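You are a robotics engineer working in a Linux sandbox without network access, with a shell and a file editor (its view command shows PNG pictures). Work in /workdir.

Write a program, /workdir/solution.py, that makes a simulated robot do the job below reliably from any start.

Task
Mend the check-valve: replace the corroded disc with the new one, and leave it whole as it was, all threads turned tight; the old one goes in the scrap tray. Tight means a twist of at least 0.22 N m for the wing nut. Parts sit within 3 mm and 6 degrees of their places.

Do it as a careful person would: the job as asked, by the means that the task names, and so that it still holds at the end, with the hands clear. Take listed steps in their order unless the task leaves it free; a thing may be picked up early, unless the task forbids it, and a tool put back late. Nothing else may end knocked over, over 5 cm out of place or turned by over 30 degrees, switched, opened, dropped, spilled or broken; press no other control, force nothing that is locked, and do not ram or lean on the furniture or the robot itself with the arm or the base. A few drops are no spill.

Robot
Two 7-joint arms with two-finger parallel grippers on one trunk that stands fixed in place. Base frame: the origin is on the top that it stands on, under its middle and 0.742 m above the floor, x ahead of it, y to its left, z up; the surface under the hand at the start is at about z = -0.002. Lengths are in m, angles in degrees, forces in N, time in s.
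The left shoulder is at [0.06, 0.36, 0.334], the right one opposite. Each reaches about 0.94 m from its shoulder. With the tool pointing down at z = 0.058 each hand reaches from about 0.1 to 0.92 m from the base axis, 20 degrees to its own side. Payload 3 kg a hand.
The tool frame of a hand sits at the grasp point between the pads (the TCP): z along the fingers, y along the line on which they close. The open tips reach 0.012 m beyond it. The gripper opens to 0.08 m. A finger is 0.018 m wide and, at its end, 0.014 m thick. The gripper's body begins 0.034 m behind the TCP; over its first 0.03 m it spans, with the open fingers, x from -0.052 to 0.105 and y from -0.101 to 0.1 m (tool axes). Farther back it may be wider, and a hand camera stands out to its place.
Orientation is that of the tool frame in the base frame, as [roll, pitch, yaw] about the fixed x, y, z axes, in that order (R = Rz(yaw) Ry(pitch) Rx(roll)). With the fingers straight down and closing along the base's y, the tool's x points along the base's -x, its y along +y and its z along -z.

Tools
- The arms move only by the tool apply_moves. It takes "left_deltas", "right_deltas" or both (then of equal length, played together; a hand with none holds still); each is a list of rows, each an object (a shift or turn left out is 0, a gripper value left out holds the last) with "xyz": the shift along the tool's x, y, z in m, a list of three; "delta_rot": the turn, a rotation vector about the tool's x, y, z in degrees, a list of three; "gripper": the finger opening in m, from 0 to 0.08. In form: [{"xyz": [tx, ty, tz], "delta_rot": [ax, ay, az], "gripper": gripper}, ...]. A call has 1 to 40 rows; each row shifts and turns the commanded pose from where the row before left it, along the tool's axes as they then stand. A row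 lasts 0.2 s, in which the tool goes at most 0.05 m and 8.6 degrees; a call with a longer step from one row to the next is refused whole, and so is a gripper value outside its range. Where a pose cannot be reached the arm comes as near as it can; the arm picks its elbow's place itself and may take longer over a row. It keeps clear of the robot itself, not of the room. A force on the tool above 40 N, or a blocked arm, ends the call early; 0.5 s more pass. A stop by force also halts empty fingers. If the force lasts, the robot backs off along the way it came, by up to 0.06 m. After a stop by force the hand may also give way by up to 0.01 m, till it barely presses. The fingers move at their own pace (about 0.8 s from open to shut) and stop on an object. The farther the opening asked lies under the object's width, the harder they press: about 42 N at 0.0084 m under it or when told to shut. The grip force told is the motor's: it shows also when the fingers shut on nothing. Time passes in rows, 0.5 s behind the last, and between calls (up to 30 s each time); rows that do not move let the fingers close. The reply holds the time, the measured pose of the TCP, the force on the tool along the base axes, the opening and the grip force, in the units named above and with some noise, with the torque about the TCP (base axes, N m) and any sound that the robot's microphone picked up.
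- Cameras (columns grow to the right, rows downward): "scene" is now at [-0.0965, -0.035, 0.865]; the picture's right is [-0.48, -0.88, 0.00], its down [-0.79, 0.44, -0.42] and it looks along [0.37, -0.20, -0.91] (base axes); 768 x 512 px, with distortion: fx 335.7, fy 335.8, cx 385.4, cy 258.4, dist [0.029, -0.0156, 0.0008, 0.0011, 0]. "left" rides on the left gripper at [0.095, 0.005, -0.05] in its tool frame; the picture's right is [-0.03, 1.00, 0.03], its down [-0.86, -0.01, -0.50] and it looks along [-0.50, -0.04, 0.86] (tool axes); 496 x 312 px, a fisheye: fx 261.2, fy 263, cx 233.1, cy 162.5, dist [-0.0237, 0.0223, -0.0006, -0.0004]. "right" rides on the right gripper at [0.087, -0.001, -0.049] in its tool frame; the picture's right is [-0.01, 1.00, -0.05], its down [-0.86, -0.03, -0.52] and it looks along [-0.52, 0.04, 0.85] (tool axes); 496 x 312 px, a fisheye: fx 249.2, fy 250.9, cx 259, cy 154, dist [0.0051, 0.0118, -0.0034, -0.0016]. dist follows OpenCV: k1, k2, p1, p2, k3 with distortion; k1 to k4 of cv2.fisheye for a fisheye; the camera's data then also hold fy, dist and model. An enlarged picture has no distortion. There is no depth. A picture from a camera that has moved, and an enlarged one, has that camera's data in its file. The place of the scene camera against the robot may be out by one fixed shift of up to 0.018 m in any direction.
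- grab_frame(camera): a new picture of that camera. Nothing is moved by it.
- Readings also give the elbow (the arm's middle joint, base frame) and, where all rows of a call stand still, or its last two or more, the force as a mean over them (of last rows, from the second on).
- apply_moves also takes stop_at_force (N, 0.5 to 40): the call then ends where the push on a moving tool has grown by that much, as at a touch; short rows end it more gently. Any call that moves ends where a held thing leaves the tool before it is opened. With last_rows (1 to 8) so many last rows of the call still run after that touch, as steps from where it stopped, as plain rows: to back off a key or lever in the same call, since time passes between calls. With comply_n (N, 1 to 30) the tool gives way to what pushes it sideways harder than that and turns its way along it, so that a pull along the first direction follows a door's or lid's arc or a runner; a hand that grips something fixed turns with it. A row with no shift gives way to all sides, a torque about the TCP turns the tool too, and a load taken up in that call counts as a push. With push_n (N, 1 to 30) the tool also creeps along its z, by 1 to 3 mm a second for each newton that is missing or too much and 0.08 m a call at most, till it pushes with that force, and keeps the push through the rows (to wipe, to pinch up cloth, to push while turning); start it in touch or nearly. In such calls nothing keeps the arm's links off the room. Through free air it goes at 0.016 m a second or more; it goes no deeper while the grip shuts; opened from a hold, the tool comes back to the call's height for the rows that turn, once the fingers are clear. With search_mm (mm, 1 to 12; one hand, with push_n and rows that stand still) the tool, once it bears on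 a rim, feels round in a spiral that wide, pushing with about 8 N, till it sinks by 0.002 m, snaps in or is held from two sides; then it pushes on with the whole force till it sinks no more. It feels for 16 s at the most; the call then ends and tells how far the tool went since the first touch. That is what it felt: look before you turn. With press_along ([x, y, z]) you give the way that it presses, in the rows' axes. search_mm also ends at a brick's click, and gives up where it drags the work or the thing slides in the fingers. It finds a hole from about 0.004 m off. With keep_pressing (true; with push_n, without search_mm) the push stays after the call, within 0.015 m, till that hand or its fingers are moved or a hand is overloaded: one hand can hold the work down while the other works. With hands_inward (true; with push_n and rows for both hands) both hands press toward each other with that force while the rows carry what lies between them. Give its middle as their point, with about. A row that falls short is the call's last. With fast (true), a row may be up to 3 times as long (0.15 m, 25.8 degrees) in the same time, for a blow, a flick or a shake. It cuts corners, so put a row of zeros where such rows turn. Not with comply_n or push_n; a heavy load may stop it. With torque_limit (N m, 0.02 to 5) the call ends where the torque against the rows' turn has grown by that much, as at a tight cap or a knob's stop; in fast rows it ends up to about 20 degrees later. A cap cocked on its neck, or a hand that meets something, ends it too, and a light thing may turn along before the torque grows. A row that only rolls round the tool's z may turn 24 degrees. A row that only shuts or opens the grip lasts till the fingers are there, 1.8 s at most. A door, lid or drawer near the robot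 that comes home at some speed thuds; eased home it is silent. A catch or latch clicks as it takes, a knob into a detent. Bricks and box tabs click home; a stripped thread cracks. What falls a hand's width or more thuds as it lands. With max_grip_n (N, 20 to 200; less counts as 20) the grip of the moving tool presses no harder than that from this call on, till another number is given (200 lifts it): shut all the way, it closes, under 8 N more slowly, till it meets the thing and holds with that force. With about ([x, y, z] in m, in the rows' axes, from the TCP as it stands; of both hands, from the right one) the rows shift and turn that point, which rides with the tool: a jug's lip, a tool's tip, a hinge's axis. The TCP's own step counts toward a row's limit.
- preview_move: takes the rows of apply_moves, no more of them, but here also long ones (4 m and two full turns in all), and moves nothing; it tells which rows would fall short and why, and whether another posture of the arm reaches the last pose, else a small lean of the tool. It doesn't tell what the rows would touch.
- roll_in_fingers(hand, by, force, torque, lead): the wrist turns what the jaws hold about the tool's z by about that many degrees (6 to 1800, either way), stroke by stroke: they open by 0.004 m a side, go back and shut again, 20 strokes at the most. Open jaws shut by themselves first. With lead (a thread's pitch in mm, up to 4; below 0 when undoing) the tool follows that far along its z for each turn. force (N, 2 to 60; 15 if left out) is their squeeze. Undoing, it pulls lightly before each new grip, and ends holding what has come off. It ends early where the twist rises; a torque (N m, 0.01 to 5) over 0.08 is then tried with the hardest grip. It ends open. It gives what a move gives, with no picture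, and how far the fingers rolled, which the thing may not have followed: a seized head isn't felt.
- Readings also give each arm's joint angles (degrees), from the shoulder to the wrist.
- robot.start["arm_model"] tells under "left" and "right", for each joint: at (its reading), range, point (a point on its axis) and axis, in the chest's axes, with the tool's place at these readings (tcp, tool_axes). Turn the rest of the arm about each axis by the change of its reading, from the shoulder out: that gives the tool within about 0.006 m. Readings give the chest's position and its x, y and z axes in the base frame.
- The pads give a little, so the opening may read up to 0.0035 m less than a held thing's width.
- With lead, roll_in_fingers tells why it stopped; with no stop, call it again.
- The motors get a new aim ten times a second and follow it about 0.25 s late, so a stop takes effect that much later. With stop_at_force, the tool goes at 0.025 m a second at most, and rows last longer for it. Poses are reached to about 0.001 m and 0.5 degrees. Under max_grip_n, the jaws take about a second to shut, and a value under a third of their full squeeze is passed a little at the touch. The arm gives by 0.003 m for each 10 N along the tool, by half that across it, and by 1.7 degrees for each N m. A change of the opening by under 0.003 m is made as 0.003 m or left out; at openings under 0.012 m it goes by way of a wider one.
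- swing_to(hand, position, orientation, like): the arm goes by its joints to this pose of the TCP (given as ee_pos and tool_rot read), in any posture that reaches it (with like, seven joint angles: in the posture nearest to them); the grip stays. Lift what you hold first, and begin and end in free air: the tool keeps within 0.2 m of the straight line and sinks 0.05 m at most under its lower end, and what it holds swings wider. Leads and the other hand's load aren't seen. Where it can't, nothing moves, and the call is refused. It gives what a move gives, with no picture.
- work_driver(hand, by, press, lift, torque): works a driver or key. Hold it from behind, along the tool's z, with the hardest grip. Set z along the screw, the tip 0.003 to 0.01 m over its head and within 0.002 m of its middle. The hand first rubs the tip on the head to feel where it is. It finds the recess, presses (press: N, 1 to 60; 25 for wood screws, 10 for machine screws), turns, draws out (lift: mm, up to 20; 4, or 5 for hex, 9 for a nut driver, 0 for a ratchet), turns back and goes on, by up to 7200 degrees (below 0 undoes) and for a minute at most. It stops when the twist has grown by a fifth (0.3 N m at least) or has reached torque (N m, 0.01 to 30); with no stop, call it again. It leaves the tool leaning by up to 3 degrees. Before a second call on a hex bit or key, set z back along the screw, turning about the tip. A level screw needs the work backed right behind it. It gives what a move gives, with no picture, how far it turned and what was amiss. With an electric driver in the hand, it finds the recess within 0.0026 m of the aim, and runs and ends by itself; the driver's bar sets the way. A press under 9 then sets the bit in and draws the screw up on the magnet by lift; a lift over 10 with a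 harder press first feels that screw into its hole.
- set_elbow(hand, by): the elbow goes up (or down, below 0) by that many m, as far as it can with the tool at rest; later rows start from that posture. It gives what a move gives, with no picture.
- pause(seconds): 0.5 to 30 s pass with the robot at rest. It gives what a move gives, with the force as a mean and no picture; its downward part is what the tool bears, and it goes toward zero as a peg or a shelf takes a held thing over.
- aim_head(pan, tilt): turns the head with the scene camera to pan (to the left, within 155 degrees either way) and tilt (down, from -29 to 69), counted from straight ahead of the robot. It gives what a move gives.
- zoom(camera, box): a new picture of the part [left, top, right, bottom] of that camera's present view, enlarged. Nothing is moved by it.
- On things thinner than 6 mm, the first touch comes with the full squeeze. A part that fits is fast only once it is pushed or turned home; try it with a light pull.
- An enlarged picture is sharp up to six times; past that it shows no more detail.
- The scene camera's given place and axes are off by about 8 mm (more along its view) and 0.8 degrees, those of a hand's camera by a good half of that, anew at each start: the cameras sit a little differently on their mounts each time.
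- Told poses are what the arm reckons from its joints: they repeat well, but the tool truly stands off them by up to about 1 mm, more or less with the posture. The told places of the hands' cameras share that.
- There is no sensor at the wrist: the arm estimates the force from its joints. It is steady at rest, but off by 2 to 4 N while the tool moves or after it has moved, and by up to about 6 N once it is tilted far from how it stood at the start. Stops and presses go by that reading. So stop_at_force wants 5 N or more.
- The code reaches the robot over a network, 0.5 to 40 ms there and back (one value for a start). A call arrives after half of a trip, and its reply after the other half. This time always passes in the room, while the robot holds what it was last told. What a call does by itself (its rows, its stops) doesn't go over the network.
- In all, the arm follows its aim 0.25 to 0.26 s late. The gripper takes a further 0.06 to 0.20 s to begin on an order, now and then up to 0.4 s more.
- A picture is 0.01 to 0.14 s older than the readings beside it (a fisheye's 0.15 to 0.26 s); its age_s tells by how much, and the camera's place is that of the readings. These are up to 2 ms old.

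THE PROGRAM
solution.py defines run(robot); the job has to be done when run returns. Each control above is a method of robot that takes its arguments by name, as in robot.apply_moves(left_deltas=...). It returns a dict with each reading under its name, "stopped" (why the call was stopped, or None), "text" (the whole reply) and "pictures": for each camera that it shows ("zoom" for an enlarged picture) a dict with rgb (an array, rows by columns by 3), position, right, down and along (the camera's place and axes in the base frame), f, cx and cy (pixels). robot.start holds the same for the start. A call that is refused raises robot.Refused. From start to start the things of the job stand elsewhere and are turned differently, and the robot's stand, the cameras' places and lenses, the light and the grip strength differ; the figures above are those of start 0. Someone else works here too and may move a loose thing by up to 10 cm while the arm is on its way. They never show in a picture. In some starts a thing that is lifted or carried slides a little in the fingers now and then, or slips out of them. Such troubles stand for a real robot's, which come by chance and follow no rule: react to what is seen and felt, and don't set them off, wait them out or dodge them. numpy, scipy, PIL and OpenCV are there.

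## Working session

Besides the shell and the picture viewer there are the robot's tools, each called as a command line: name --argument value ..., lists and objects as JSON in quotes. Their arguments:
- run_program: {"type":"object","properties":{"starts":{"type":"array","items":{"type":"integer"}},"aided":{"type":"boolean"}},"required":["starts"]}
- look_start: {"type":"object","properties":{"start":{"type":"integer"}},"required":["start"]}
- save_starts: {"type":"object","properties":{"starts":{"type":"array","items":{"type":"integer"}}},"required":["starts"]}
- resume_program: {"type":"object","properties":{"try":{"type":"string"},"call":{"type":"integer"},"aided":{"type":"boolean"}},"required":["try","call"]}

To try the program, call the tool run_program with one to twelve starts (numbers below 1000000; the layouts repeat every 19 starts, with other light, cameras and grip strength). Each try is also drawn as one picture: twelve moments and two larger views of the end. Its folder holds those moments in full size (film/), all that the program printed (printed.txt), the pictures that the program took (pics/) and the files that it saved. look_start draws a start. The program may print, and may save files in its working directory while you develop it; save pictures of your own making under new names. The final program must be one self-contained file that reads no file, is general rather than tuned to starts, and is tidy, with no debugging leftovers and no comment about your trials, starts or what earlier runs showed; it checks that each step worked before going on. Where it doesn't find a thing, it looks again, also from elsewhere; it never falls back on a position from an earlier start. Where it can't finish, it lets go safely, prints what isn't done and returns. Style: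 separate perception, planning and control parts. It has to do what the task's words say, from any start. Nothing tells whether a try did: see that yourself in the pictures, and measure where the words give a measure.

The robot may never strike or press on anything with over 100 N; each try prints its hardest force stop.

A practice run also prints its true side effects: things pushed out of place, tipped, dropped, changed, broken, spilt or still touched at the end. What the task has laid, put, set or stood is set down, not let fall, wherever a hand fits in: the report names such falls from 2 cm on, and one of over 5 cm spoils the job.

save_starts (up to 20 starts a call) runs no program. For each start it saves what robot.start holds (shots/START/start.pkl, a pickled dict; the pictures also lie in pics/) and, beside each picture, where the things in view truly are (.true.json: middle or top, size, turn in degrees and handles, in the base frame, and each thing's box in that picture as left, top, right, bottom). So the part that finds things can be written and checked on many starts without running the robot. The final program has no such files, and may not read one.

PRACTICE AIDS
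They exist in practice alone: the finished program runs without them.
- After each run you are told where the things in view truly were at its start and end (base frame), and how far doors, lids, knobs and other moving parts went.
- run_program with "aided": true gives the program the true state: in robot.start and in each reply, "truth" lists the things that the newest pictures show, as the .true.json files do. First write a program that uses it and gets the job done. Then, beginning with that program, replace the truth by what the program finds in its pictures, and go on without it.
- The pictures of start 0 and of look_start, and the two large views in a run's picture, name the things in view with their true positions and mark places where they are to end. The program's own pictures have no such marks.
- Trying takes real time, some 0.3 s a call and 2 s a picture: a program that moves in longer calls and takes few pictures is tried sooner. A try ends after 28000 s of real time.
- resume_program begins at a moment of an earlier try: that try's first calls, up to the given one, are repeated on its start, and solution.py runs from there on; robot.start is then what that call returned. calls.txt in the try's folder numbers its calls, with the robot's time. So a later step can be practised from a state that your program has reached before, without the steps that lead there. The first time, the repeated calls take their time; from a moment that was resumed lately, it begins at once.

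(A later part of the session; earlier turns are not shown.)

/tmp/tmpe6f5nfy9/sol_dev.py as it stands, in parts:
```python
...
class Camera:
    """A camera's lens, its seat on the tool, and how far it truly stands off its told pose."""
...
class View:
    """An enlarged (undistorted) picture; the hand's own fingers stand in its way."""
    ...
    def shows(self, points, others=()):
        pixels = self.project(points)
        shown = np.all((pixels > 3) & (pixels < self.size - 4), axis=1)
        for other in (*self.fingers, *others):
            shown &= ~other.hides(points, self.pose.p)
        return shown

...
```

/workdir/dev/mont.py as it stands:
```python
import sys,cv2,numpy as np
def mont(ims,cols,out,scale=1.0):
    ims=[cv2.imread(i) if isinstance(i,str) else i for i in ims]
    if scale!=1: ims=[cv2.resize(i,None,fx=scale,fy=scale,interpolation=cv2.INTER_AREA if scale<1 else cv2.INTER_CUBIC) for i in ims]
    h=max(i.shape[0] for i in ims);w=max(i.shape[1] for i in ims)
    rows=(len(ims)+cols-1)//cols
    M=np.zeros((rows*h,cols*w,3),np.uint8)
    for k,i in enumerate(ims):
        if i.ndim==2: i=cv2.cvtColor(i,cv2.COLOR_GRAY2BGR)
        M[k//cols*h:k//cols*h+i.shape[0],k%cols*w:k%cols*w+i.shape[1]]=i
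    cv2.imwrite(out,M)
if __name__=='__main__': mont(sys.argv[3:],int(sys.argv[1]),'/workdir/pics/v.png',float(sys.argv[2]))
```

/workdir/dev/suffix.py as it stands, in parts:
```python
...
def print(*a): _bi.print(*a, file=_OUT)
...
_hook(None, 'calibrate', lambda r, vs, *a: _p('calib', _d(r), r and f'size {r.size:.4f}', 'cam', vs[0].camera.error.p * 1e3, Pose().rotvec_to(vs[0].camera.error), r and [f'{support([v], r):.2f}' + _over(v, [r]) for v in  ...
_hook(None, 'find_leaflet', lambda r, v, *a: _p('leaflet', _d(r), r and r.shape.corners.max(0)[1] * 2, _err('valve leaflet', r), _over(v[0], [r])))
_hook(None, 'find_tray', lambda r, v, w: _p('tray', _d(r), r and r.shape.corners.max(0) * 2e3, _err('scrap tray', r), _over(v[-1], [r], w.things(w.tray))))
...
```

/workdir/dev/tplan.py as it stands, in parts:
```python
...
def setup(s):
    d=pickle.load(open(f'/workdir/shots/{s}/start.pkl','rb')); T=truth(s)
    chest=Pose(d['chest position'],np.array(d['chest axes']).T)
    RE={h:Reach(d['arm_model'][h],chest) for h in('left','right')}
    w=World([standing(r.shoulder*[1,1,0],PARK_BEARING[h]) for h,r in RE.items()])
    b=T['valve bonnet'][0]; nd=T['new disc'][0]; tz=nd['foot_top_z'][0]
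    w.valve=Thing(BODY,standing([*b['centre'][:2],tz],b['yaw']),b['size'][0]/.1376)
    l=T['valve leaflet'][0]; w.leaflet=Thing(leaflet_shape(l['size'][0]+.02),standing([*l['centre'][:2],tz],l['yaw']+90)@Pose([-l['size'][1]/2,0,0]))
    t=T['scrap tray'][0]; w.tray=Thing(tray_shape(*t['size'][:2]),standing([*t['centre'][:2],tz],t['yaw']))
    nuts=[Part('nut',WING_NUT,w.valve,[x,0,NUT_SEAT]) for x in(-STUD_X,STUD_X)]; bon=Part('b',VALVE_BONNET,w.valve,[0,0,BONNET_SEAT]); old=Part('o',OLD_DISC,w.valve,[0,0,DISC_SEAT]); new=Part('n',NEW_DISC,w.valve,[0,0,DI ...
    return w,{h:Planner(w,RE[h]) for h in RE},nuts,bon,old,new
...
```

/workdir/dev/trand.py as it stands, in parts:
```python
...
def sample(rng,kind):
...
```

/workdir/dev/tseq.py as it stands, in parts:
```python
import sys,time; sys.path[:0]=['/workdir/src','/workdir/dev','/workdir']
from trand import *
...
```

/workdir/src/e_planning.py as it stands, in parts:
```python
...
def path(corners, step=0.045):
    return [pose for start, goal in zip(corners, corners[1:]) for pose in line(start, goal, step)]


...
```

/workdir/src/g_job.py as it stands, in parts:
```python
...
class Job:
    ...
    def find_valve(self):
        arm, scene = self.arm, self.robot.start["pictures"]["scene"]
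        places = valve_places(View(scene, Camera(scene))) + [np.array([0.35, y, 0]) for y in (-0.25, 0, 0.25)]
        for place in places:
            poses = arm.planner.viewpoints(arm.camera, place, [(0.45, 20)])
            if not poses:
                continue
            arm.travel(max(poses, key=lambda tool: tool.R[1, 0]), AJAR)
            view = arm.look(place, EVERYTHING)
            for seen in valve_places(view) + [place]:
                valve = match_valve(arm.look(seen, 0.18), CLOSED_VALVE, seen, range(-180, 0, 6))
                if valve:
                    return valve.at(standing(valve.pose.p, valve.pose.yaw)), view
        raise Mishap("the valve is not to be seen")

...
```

View /workdir/pics/v.png

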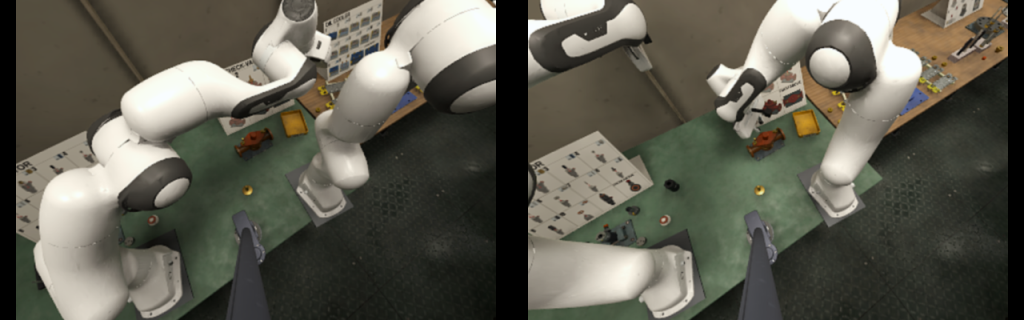

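```bash
cd /workdir; cat > /tmp/t.py <<'E'
import sys; sys.path[:0]=['/workdir/src','/workdir']
from g_job import *
import pickle,json,glob
ims=[]
for s in range(19):
    st=pickle.load(open(f'/workdir/shots/{s}/start.pkl','rb')); pic=st['pictures']['scene']; v=View(pic,Camera(pic))
    T=json.load(open(glob.glob(f'/workdir/shots/{s}/pics/*scene*.true.json')[0])); T=T['things'] if isinstance(T,dict) else T
    lf=[t['centre'] for t in T if t['name']=='valve leaflet']
    xs=np.arange(1.0,-.3,-.005); ys=np.arange(.7,-1.1,-.005)
    P=np.stack(np.meshgrid(xs,ys,[0.],indexing='ij'),-1)[:,:,0]
    im=np.ascontiguousarray(v.sample(v.rgb,P)[:,:,::-1]); im=(255*(im/255.)**.6).astype(np.uint8); im[~v.shows(P.reshape(-1,3)).reshape(P.shape[:2])]=0
    for x in (.6,.7,.8): im[int((1-x)/.005),::6]=(0,255,255)
    cv2.putText(im,f'{s} {lf[0][0]:.2f}' if lf else str(s),(3,250),0,.6,(255,255,255),2); ims.append(im)
    print(s,lf and lf[0][:2],st['left_ee_pos'],st['right_ee_pos'])
ims.append(ims[0]*0)
cv2.imwrite('/workdir/pics/w.png',np.vstack([np.hstack(ims[i:i+4]) for i in range(0,20,4)]))
E
python3 /tmp/t.py; python3 dev/mont.py 4 0.6 runs/037_start53/ov0{08,09,10,11,14,15,16,28}.jpg
```

```text
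0 [0.469, -0.331] [0.5595, -0.0458, 0.3571] [0.4555, -0.4935, 0.3214]
1 [0.601, -0.356] [0.4759, -0.0927, 0.3772] [0.4004, -0.5019, 0.3629]
2 [0.55, -0.384] [0.5595, -0.0847, 0.3058] [0.4011, -0.4736, 0.3688]
3 [0.542, -0.25] [0.5074, -0.0987, 0.3334] [0.4127, -0.5575, 0.336]
4 [0.613, -0.326] [0.6176, -0.0782, 0.3123] [0.3489, -0.5211, 0.3743]
5 [0.564, -0.322] [0.6069, -0.0019, 0.3123] [0.3405, -0.4115, 0.3027]
6 [0.594, -0.218] [0.5656, -0.0545, 0.3638] [0.3792, -0.3966, 0.379]
7 [0.608, -0.264] [0.5498, -0.09, 0.3658] [0.343, -0.4081, 0.3665]
8 [0.591, -0.296] [0.6408, -0.0075, 0.2786] [0.3714, -0.469, 0.2885]
9 [0.638, -0.092] [0.5641, -0.019, 0.2845] [0.4139, -0.529, 0.2872]
10 [0.563, -0.19] [0.5603, -0.096, 0.2821] [0.4145, -0.5516, 0.3701]
11 [0.608, -0.326] [0.5692, -0.0131, 0.3097] [0.4124, -0.5058, 0.3781]
12 [0.551, -0.304] [0.5574, -0.0519, 0.3175] [0.3542, -0.4655, 0.3424]
13 [0.633, -0.291] [0.4831, -0.0444, 0.3816] [0.3729, -0.4769, 0.2773]
14 [0.588, -0.147] [0.5903, -0.0211, 0.3221] [0.3693, -0.3866, 0.3713]
15 [0.585, -0.306] [0.5577, -0.046, 0.3609] [0.3449, -0.4395, 0.3446]
16 [0.594, -0.436] [0.5979, -0.0256, 0.3364] [0.3653, -0.5639, 0.3015]
17 [0.605, -0.301] [0.5262, -0.0946, 0.285] [0.3951, -0.4804, 0.3238]
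18 [0.628, -0.163] [0.6122, -0.041, 0.2974] [0.4674, -0.4738, 0.3413]
```

View /workdir/pics/w.png

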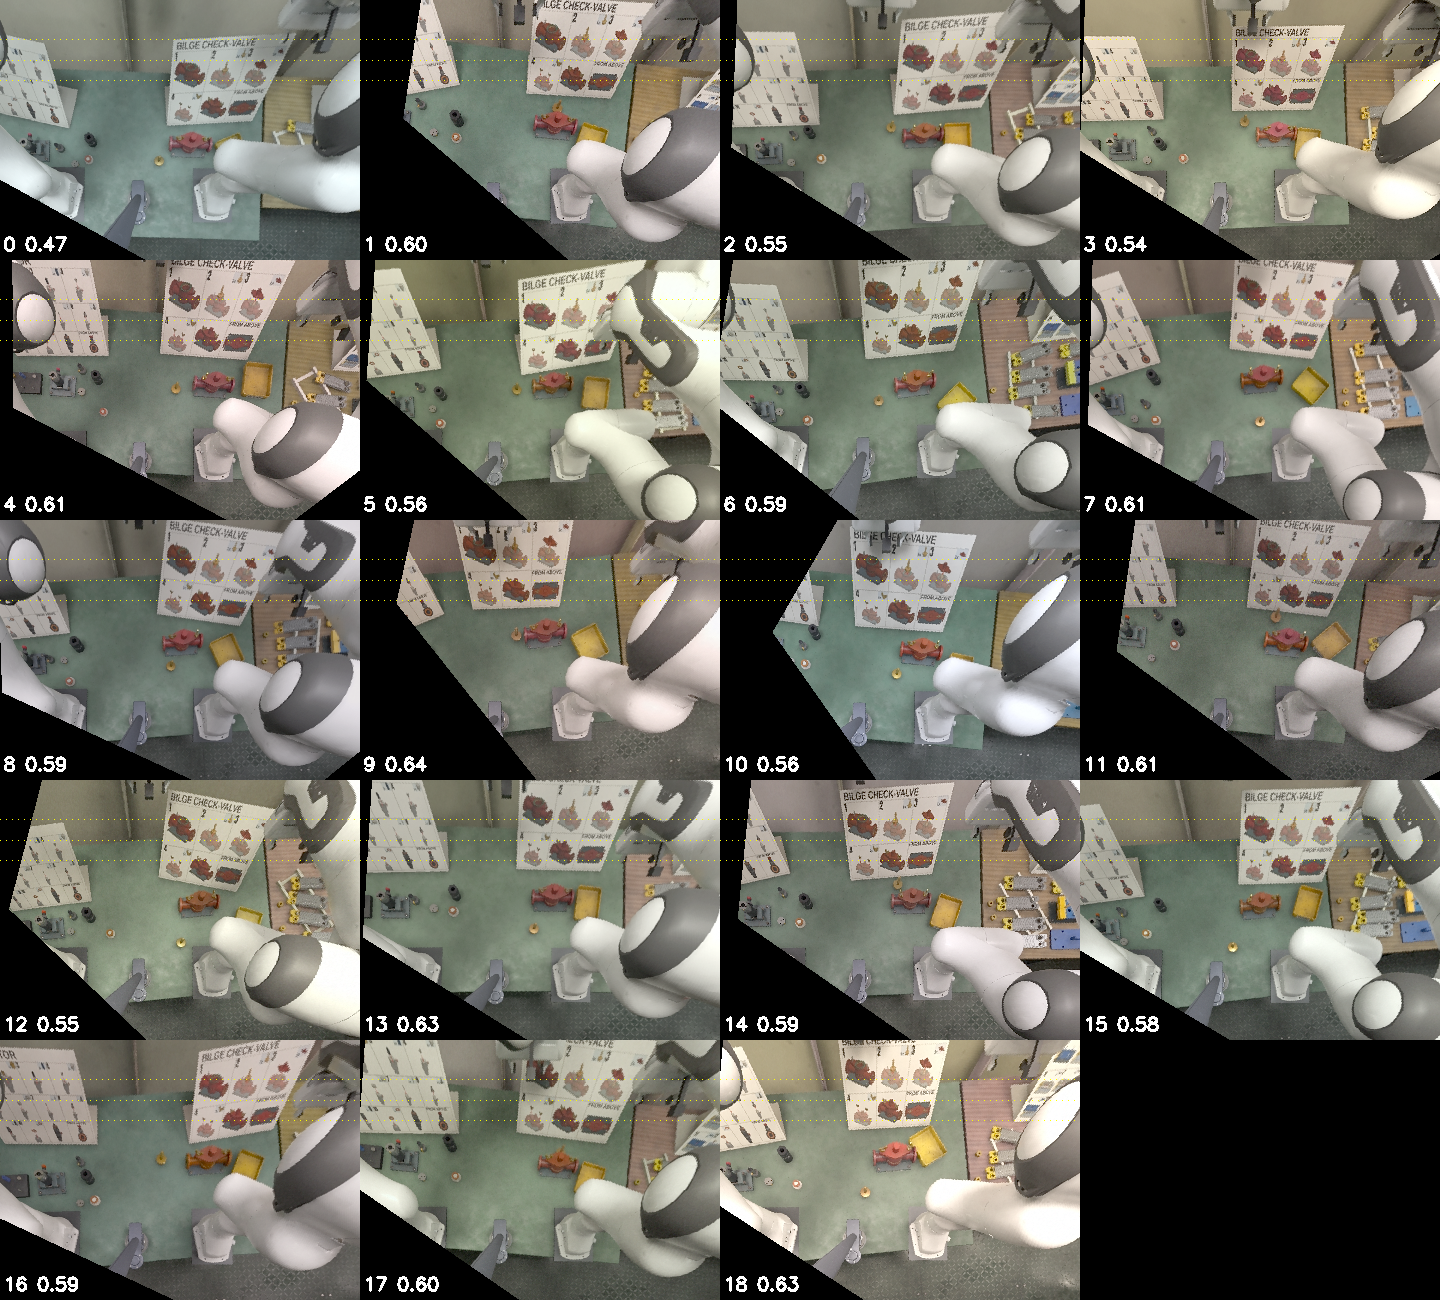

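View /workdir/pics/v.png

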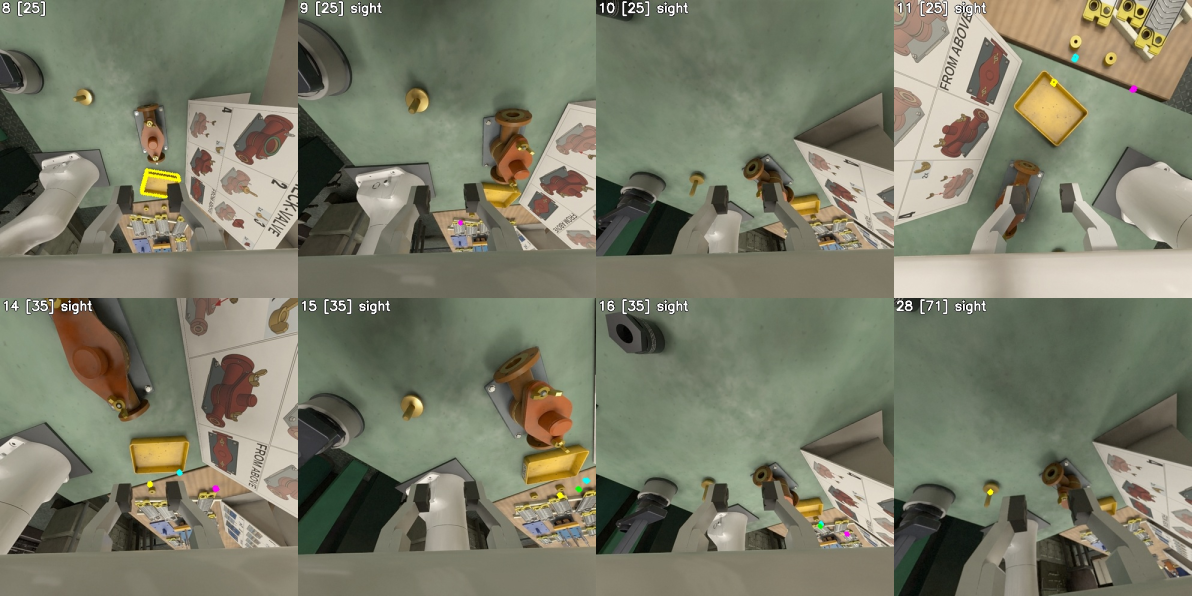

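```bash
cd /workdir && wc -l src/*.py && cat src/a_geometry.py src/b_models.py
```

```text
  216 src/a_geometry.py
  143 src/b_models.py
  246 src/c_vision.py
  208 src/d_finding.py
  339 src/e_planning.py
  156 src/f_control.py
  436 src/g_job.py
 1744 total
"""Replaces the corroded disc of a bilge check-valve and closes the valve again."""
import contextlib
import functools
import itertools
from collections import namedtuple

import cv2
import numpy as np
from scipy import ndimage
from scipy.spatial import ConvexHull
from scipy.spatial.transform import Rotation

MM = 0.001
X, Y, Z = np.eye(3)


# ---------------------------------------------------------------------------
# Geometry
# ---------------------------------------------------------------------------

def first(results):
    """The first of the results that is anything, or None."""
    return next(filter(None, results), None)


def unit(v):
    return v / (np.linalg.norm(v, axis=-1, keepdims=True) + 1e-12)


def wrap(angle, period=360.0):
    """The angle brought within half a period of zero."""
    return (angle + period / 2) % period - period / 2


def heading(v):
    return float(np.degrees(np.arctan2(v[1], v[0])))


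def angle_between(a, b):
    return float(np.degrees(np.arccos(np.clip(unit(a) @ unit(b), -1, 1))))


def flat_distance(a, b):
    return float(np.hypot(a[0] - b[0], a[1] - b[1]))


class Pose:
    """A frame: origin p and axes R (as columns)."""

    def __init__(self, p=(0, 0, 0), R=np.eye(3)):
        self.p, self.R = np.array(p, float), np.array(R, float)

    def __matmul__(self, other):
        return Pose(self.p + self.R @ other.p, self.R @ other.R)

    def __call__(self, points):
        return np.asarray(points, float) @ self.R.T + self.p

    def inverse(self):
        return Pose(-self.R.T @ self.p, self.R.T)

    def shifted(self, by):
        return Pose(self.p + by, self.R)

    def turned(self, rotvec):
        """Turned about its own origin by a rotation vector in outer axes, in degrees."""
        return Pose(self.p, turn(rotvec).R @ self.R)

    def rotvec_to(self, other):
        return Rotation.from_matrix(self.R.T @ other.R).as_rotvec(degrees=True)

    def near(self, other, distance, angle):
        return np.linalg.norm(self.p - other.p) < distance and np.linalg.norm(self.rotvec_to(other)) < angle

    def towards(self, other, share):
        return (self @ turn(share * self.rotvec_to(other))).shifted(share * (other.p - self.p))

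    @property
    def yaw(self):
        return heading(self.R[:, 0])

    @property
    def tilt(self):
        return angle_between(self.R[:, 2], Z)


def turn(rotvec):
    return Pose(R=cv2.Rodrigues(np.radians(np.array(rotvec, float)))[0])


def standing(place, yaw):
    return Pose(place) @ turn([0, 0, yaw])


def ring(radius, z, x=0.0, y=0.0, corners=32):
    a = np.arange(corners) * 2 * np.pi / corners
    return np.c_[x + radius * np.cos(a), y + radius * np.sin(a), np.full(corners, z)]


def lathe(*profile, **where):
    """Corner points of a convex solid of revolution, from (radius, z) pairs."""
    return np.vstack([ring(radius, z, **where) for radius, z in profile])


def block(xs, ys, zs):
    return np.array(list(itertools.product(xs, ys, zs)), float)


def slab(outline, half_width):
    """Corner points of a plate along y, from the (x, z) pairs of its outline."""
    return np.array([(x, y, z) for x, z in outline for y in (-half_width, half_width)], float)


class Shape:
    """A union of convex solids, with points along the edges that a picture may show.

    marks are closed lines drawn on faces, given as (points, normal of the face).
    """

    def __init__(self, solids, marks=(), scale=MM, spacing=2.5 * MM):
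        self.solids = [np.asarray(s) * scale for s in solids]
        self.corners = np.vstack(self.solids)
        self.middle = (self.corners.min(0) + self.corners.max(0)) / 2
        self.radius = np.linalg.norm(self.corners - self.middle, axis=1).max()
        hulls = [ConvexHull(s) for s in self.solids]
        self.volume = sum(h.volume for h in hulls)
        self.planes = [np.unique(h.equations.round(7), axis=0) for h in hulls]
        edges = []
        for hull in hulls:
            normals = hull.equations[:, :3]
            for i, k in itertools.product(range(len(normals)), range(3)):
                j = hull.neighbors[i, k]
                if j > i and normals[i] @ normals[j] < 0.9999:
                    edges.append((*hull.points[np.delete(hull.simplices[i], k)], normals[i], normals[j]))
        solid_edges = len(edges)
        for line, normal in marks:
            edges += [(a * scale, b * scale, normal, normal) for a, b in zip(line, np.roll(line, 1, 0))]
        a, b, left, right = (np.array(e) for e in zip(*edges))
        counts = np.maximum(1, np.round(np.linalg.norm(b - a, axis=1) / spacing)).astype(int)
        edge = np.repeat(np.arange(len(a)), counts)
        share = np.concatenate([(np.arange(n) + 0.5) / n for n in counts])
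        points = a[edge] + share[:, None] * (b - a)[edge]
        outer = self.distance(points) > -0.1 * MM
        edge, self.points = edge[outer], points[outer]
        self.tangents, self.left, self.right = unit(b - a)[edge], left[edge], right[edge]
        self.lengths = (np.linalg.norm(b - a, axis=1) / counts)[edge]
        self.sharp = (np.sum(self.left * self.right, 1) < 0.85) | (edge >= solid_edges)

    def distance(self, points):
        """A lower bound of the points' distance from the shape; negative inside."""
        return np.min([(points @ p[:, :3].T + p[:, 3]).max(1) for p in self.planes], axis=0)

    def hides(self, points, eye):
        """Which of the points the shape hides from the eye."""
        hidden = np.zeros(len(points), bool)
        for planes in self.planes:
            room = -(planes[:, :3] @ eye + planes[:, 3] + 0.15 * MM)
            rate = (points - eye) @ planes[:, :3].T + 1e-12
            share = room / rate
            enter = np.where(rate < 0, share, 0).max(1, initial=0)
            hidden |= enter < np.where(rate > 0, share, 1).min(1, initial=1)
        return hidden

    def edges_seen_from(self, eye):
        """Indices of the visible edge points, and which of them lie on an outline."""
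        left, right = (np.sum(normals * (eye - self.points), 1) > 0 for normals in (self.left, self.right))
        seen = np.flatnonzero((left != right) | (left & self.sharp))
        seen = seen[~self.hides(self.points[seen], eye)]
        return seen, (left != right)[seen]


class Thing:
    """A shape at a place in the base frame, enlarged by size."""

    def __init__(self, shape, pose, size=1.0):
        self.shape, self.pose, self.size = shape, pose, size

    def at(self, pose):
        return Thing(self.shape, pose, self.size)

    def placed(self, points):
        return self.pose(np.asarray(points) * self.size)

    def local(self, points):
        return (np.asarray(points) - self.pose.p) @ self.pose.R / self.size

    @property
    def middle(self):
        return self.placed(self.shape.middle)

    @property
    def radius(self):
        return self.shape.radius * self.size

    @property
    def foot(self):
        return self.placed(self.shape.corners)[:, 2].min()

    def distance(self, points):
        return self.shape.distance(self.local(np.atleast_2d(points))) * self.size

    def hides(self, points, eye):
        near = np.linalg.norm(np.cross(unit(points - eye), self.middle - eye), axis=1) < self.radius
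        if near.any():
            near[near] = self.shape.hides(self.local(points[near]), self.local(eye))
        return near

    def comes_near(self, points, margin):
        points = points[np.linalg.norm(points - self.middle, axis=1) < self.radius + margin]
        return len(points) > 0 and self.distance(points).min() < margin

    def touches(self, other, margin):
        if np.linalg.norm(self.middle - other.middle) > self.radius + other.radius + margin:
            return False
        return (other.comes_near(self.placed(self.shape.points), margin)
                or self.comes_near(other.placed(other.shape.points), margin))
from a_geometry import *
# ---------------------------------------------------------------------------
# Models. Lengths are in mm at size 1; each origin is the middle of the foot.
# ---------------------------------------------------------------------------

STUD_X = 56.3
DISC_SEAT, BONNET_SEAT, NUT_SEAT = 27.6, 68.4, 80.7
THREAD_LENGTH = 8.2
PITCH = 1.25 * MM
FINGER_TIP = 12 * MM
TRAY_HEIGHT, TRAY_FLOOR = 30 * MM, 4 * MM
LEAFLET_WIDTH = 430 * MM


def lozenge(low, high):
    ends = [lathe((12.5, low), (12.5, high), x=x) for x in (-STUD_X, STUD_X)]
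    return np.vstack([lathe((35, low), (35, high))] + ends)


def pipe(radius, start, end):
    return lathe((radius, start), (radius, end))[:, ::-1] + [0, 0, 33.9]


def bonnet_solids(z):
    return [lathe((23.5, z), (25, z + 6.5)), lozenge(z + 6.1, z + 12.1),
            lathe((14.5, z + 12.1), (14.5, z + 41), (11.6, z + 43.9))]


def wing(side):
    outline = [(6, 2.2), (11.7, 3.9), (17.5, 12.8), (17.5, 20.4), (14.6, 22.4), (9.7, 20.4), (5.7, 10.3)]
    return slab([(side * x, z) for x, z in outline], 2.2)


def tray_shape(length, width):
    x, y, wall, height = length / 2, width / 2, 5 * MM, (0, TRAY_HEIGHT)
    walls = [block((s * x, s * (x - wall)), (-y, y), height) for s in (-1, 1)]
    walls += [block((-x, x), (s * y, s * (y - wall)), height) for s in (-1, 1)]
    return Shape(walls + [block((-x, x), (-y, y), (0, TRAY_FLOOR))], scale=1, spacing=8 * MM)


def leaflet_shape(width):
    """A card tent whose near foot runs along y."""
    corners = [(x, y, z) for x, z in ((0, 0), (0.1, 0.28), (0.2, 0)) for y in (-width / 2, width / 2)]
    return Shape([corners], scale=1, spacing=0.02)


BODY_SOLIDS = [block((-80.7, 80.7), (-48.6, 48.6), (0, 6.5)), lathe((34.6, 7.5), (34.6, 67.4)),
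               lozenge(66.4, 73.9), pipe(17.5, -86.5, 86.5), pipe(32.7, 85.6, 94.1), pipe(32.7, -94.1, -85.6)]
BODY_SOLIDS += [lathe((3.9, 73.9), (3.9, 90.9), (2.1, 95.2), x=x, corners=16) for x in (-STUD_X, STUD_X)]
BODY = Shape(BODY_SOLIDS, [(ring(25.8, 74.4), Z), (ring(34, 74.4), Z)], spacing=4 * MM)
CLOSED_VALVE = Shape(BODY_SOLIDS + bonnet_solids(BONNET_SEAT)[1:], spacing=4 * MM)
BONNET = Shape(bonnet_solids(0), [(ring(4.8, 12.1, x=x, corners=16), Z) for x in (-STUD_X, STUD_X)])
NUT = Shape([lathe((8.25, 0.2), (8.25, 10.3)), wing(-1), wing(1)], [(ring(4.3, 10.3, corners=20), Z)],
            spacing=1.3 * MM)
DISC = Shape([lathe((15.5, 0), (21, 13.4)), lathe((23.2, 13.2), (23.2, 18.1), (21.9, 19.8)),
              lathe((6.75, 19), (6.75, 66), (3.9, 71.8), corners=20)], spacing=2 * MM)

FINGER = Shape([block((-9.5, 9.5), (0, 14.5), (-6, 12)),
                np.vstack([block((-9.5, 9.5), (8, 15), [-5]), block((-10.5, 10.5), (12, 27), (-20, -36))])],
               spacing=5 * MM)
PALM = Shape([np.vstack([block((-20, 20), (-101, 101), [-34]), block((-31, 31), (-103, 103), (-95, -135))]),
              block((-53, -20), (-18, 18), (-42, -85)), slab([(95, -45), (115, -71), (95, -88), (74, -61)], 16),
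              slab([(28, -88), (82, -66), (88, -80), (28, -102)], 7),
              lathe((46, -100), (62, -165), (62, -295), corners=12)], spacing=12 * MM)
WRIST = Shape([lathe((60, -75), (95, -30), (95, 75), corners=12)], spacing=30 * MM)
SHOULDER = Shape([np.vstack([lathe((70, 150), (85, 700), corners=12), ring(85, 600, x=-20, corners=12)]
                            + [lathe((72, 270), (72, 410), y=y, corners=12) for y in (-75, 75)])], spacing=40 * MM)
ARM_BASE = Shape([lathe((85, 0), (85, 700), corners=12)], spacing=40 * MM)
MAST = Shape([lathe((50, 0), (50, 900), corners=12)], spacing=40 * MM)


def fingers(tool, opening):
    return [Thing(FINGER, tool @ turn(angle * Z) @ Pose(opening / 2 * Y)) for angle in (0, 180)]


def whole_hand(tool, opening):
    return fingers(tool, opening) + [Thing(PALM, tool)]


# grip: height of the grasp; width: the part's width there; handles: points at which it can be taken anyhow;
# topple: the most tilt from which it falls back onto its foot; flank: the least tilt at which it stays lying
Kind = namedtuple("Kind", "shape colour grip width handles topple flank")
WING_NUT = Kind(NUT, "brass", 14.0, 16.5, [15 * Z, 5 * Z], 36, 90)
VALVE_BONNET = Kind(BONNET, "red", 32.0, 29.0, [34 * Z, 9 * Z - 29 * Y, 9 * Z + 29 * Y, -5 * Z, 4 * Z], 66, 125)
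NEW_DISC = Kind(DISC, "brass", 65.0, 13.5, [40 * Z, 56 * Z, 15 * Z], 36, 60)
OLD_DISC = NEW_DISC._replace(colour="green")


class Part(Thing):
    """A loose part of the valve; seat is its pose in the whole valve, and lost tells that pose is outdated."""

    def __init__(self, name, kind, valve, seat):
        self.name, self.kind, self.lost = name, kind, False
        self.seat = valve.pose @ Pose(np.array(seat) * MM * valve.size)
        self.grip = kind.grip * MM * valve.size * Z
        self.width = kind.width * MM * valve.size
        self.opening = self.width + 16 * MM
        super().__init__(kind.shape, self.seat, valve.size)

    def found_at(self, pose):
        """Takes the pose, or its like half a turn away where that is nearer to the last known one."""
        pose = min(pose, pose @ turn(180 * Z), key=lambda like: np.linalg.norm(like.rotvec_to(self.pose)))
        self.pose, self.lost = standing(pose.p, pose.yaw) if pose.tilt < 3 else pose, False

    def thread_to(self, height, yaw):
        """Takes the pose in line with its seat, that high over it."""
        self.pose = standing(self.seat.p + max(height, 0) * Z, yaw)

    @property
    def upright(self):
        return self.pose.tilt < 6

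    @property
    def over_seat(self):
        """The height over its seat, or infinity where it is not in line with it."""
        in_line = self.upright and not self.lost and flat_distance(self.pose.p, self.seat.p) < 3 * MM
        return self.pose.p[2] - self.seat.p[2] if in_line else np.inf

    @property
    def seated(self):
        return self.over_seat < 2.5 * MM

    @property
    def on_stud(self):
        return self.kind is WING_NUT and self.over_seat < 15 * MM


class World:
    """What is known about the bench."""

    def __init__(self, parked_arms):
        self.valve = self.leaflet = self.tray = self.map = None
        self.parts = []
        self.stands = [Thing(MAST, Pose())] + [Thing(shape, pose) for pose in parked_arms
                                               for shape in (ARM_BASE, SHOULDER)]

    @property
    def table(self):
        return self.valve.pose.p[2] if self.valve else 0.0

    def things(self, *without):
        known = [self.valve, self.leaflet, self.tray] + [p for p in self.parts if not p.lost] + self.stands
        return [t for t in known if t is not None and t not in without]
```

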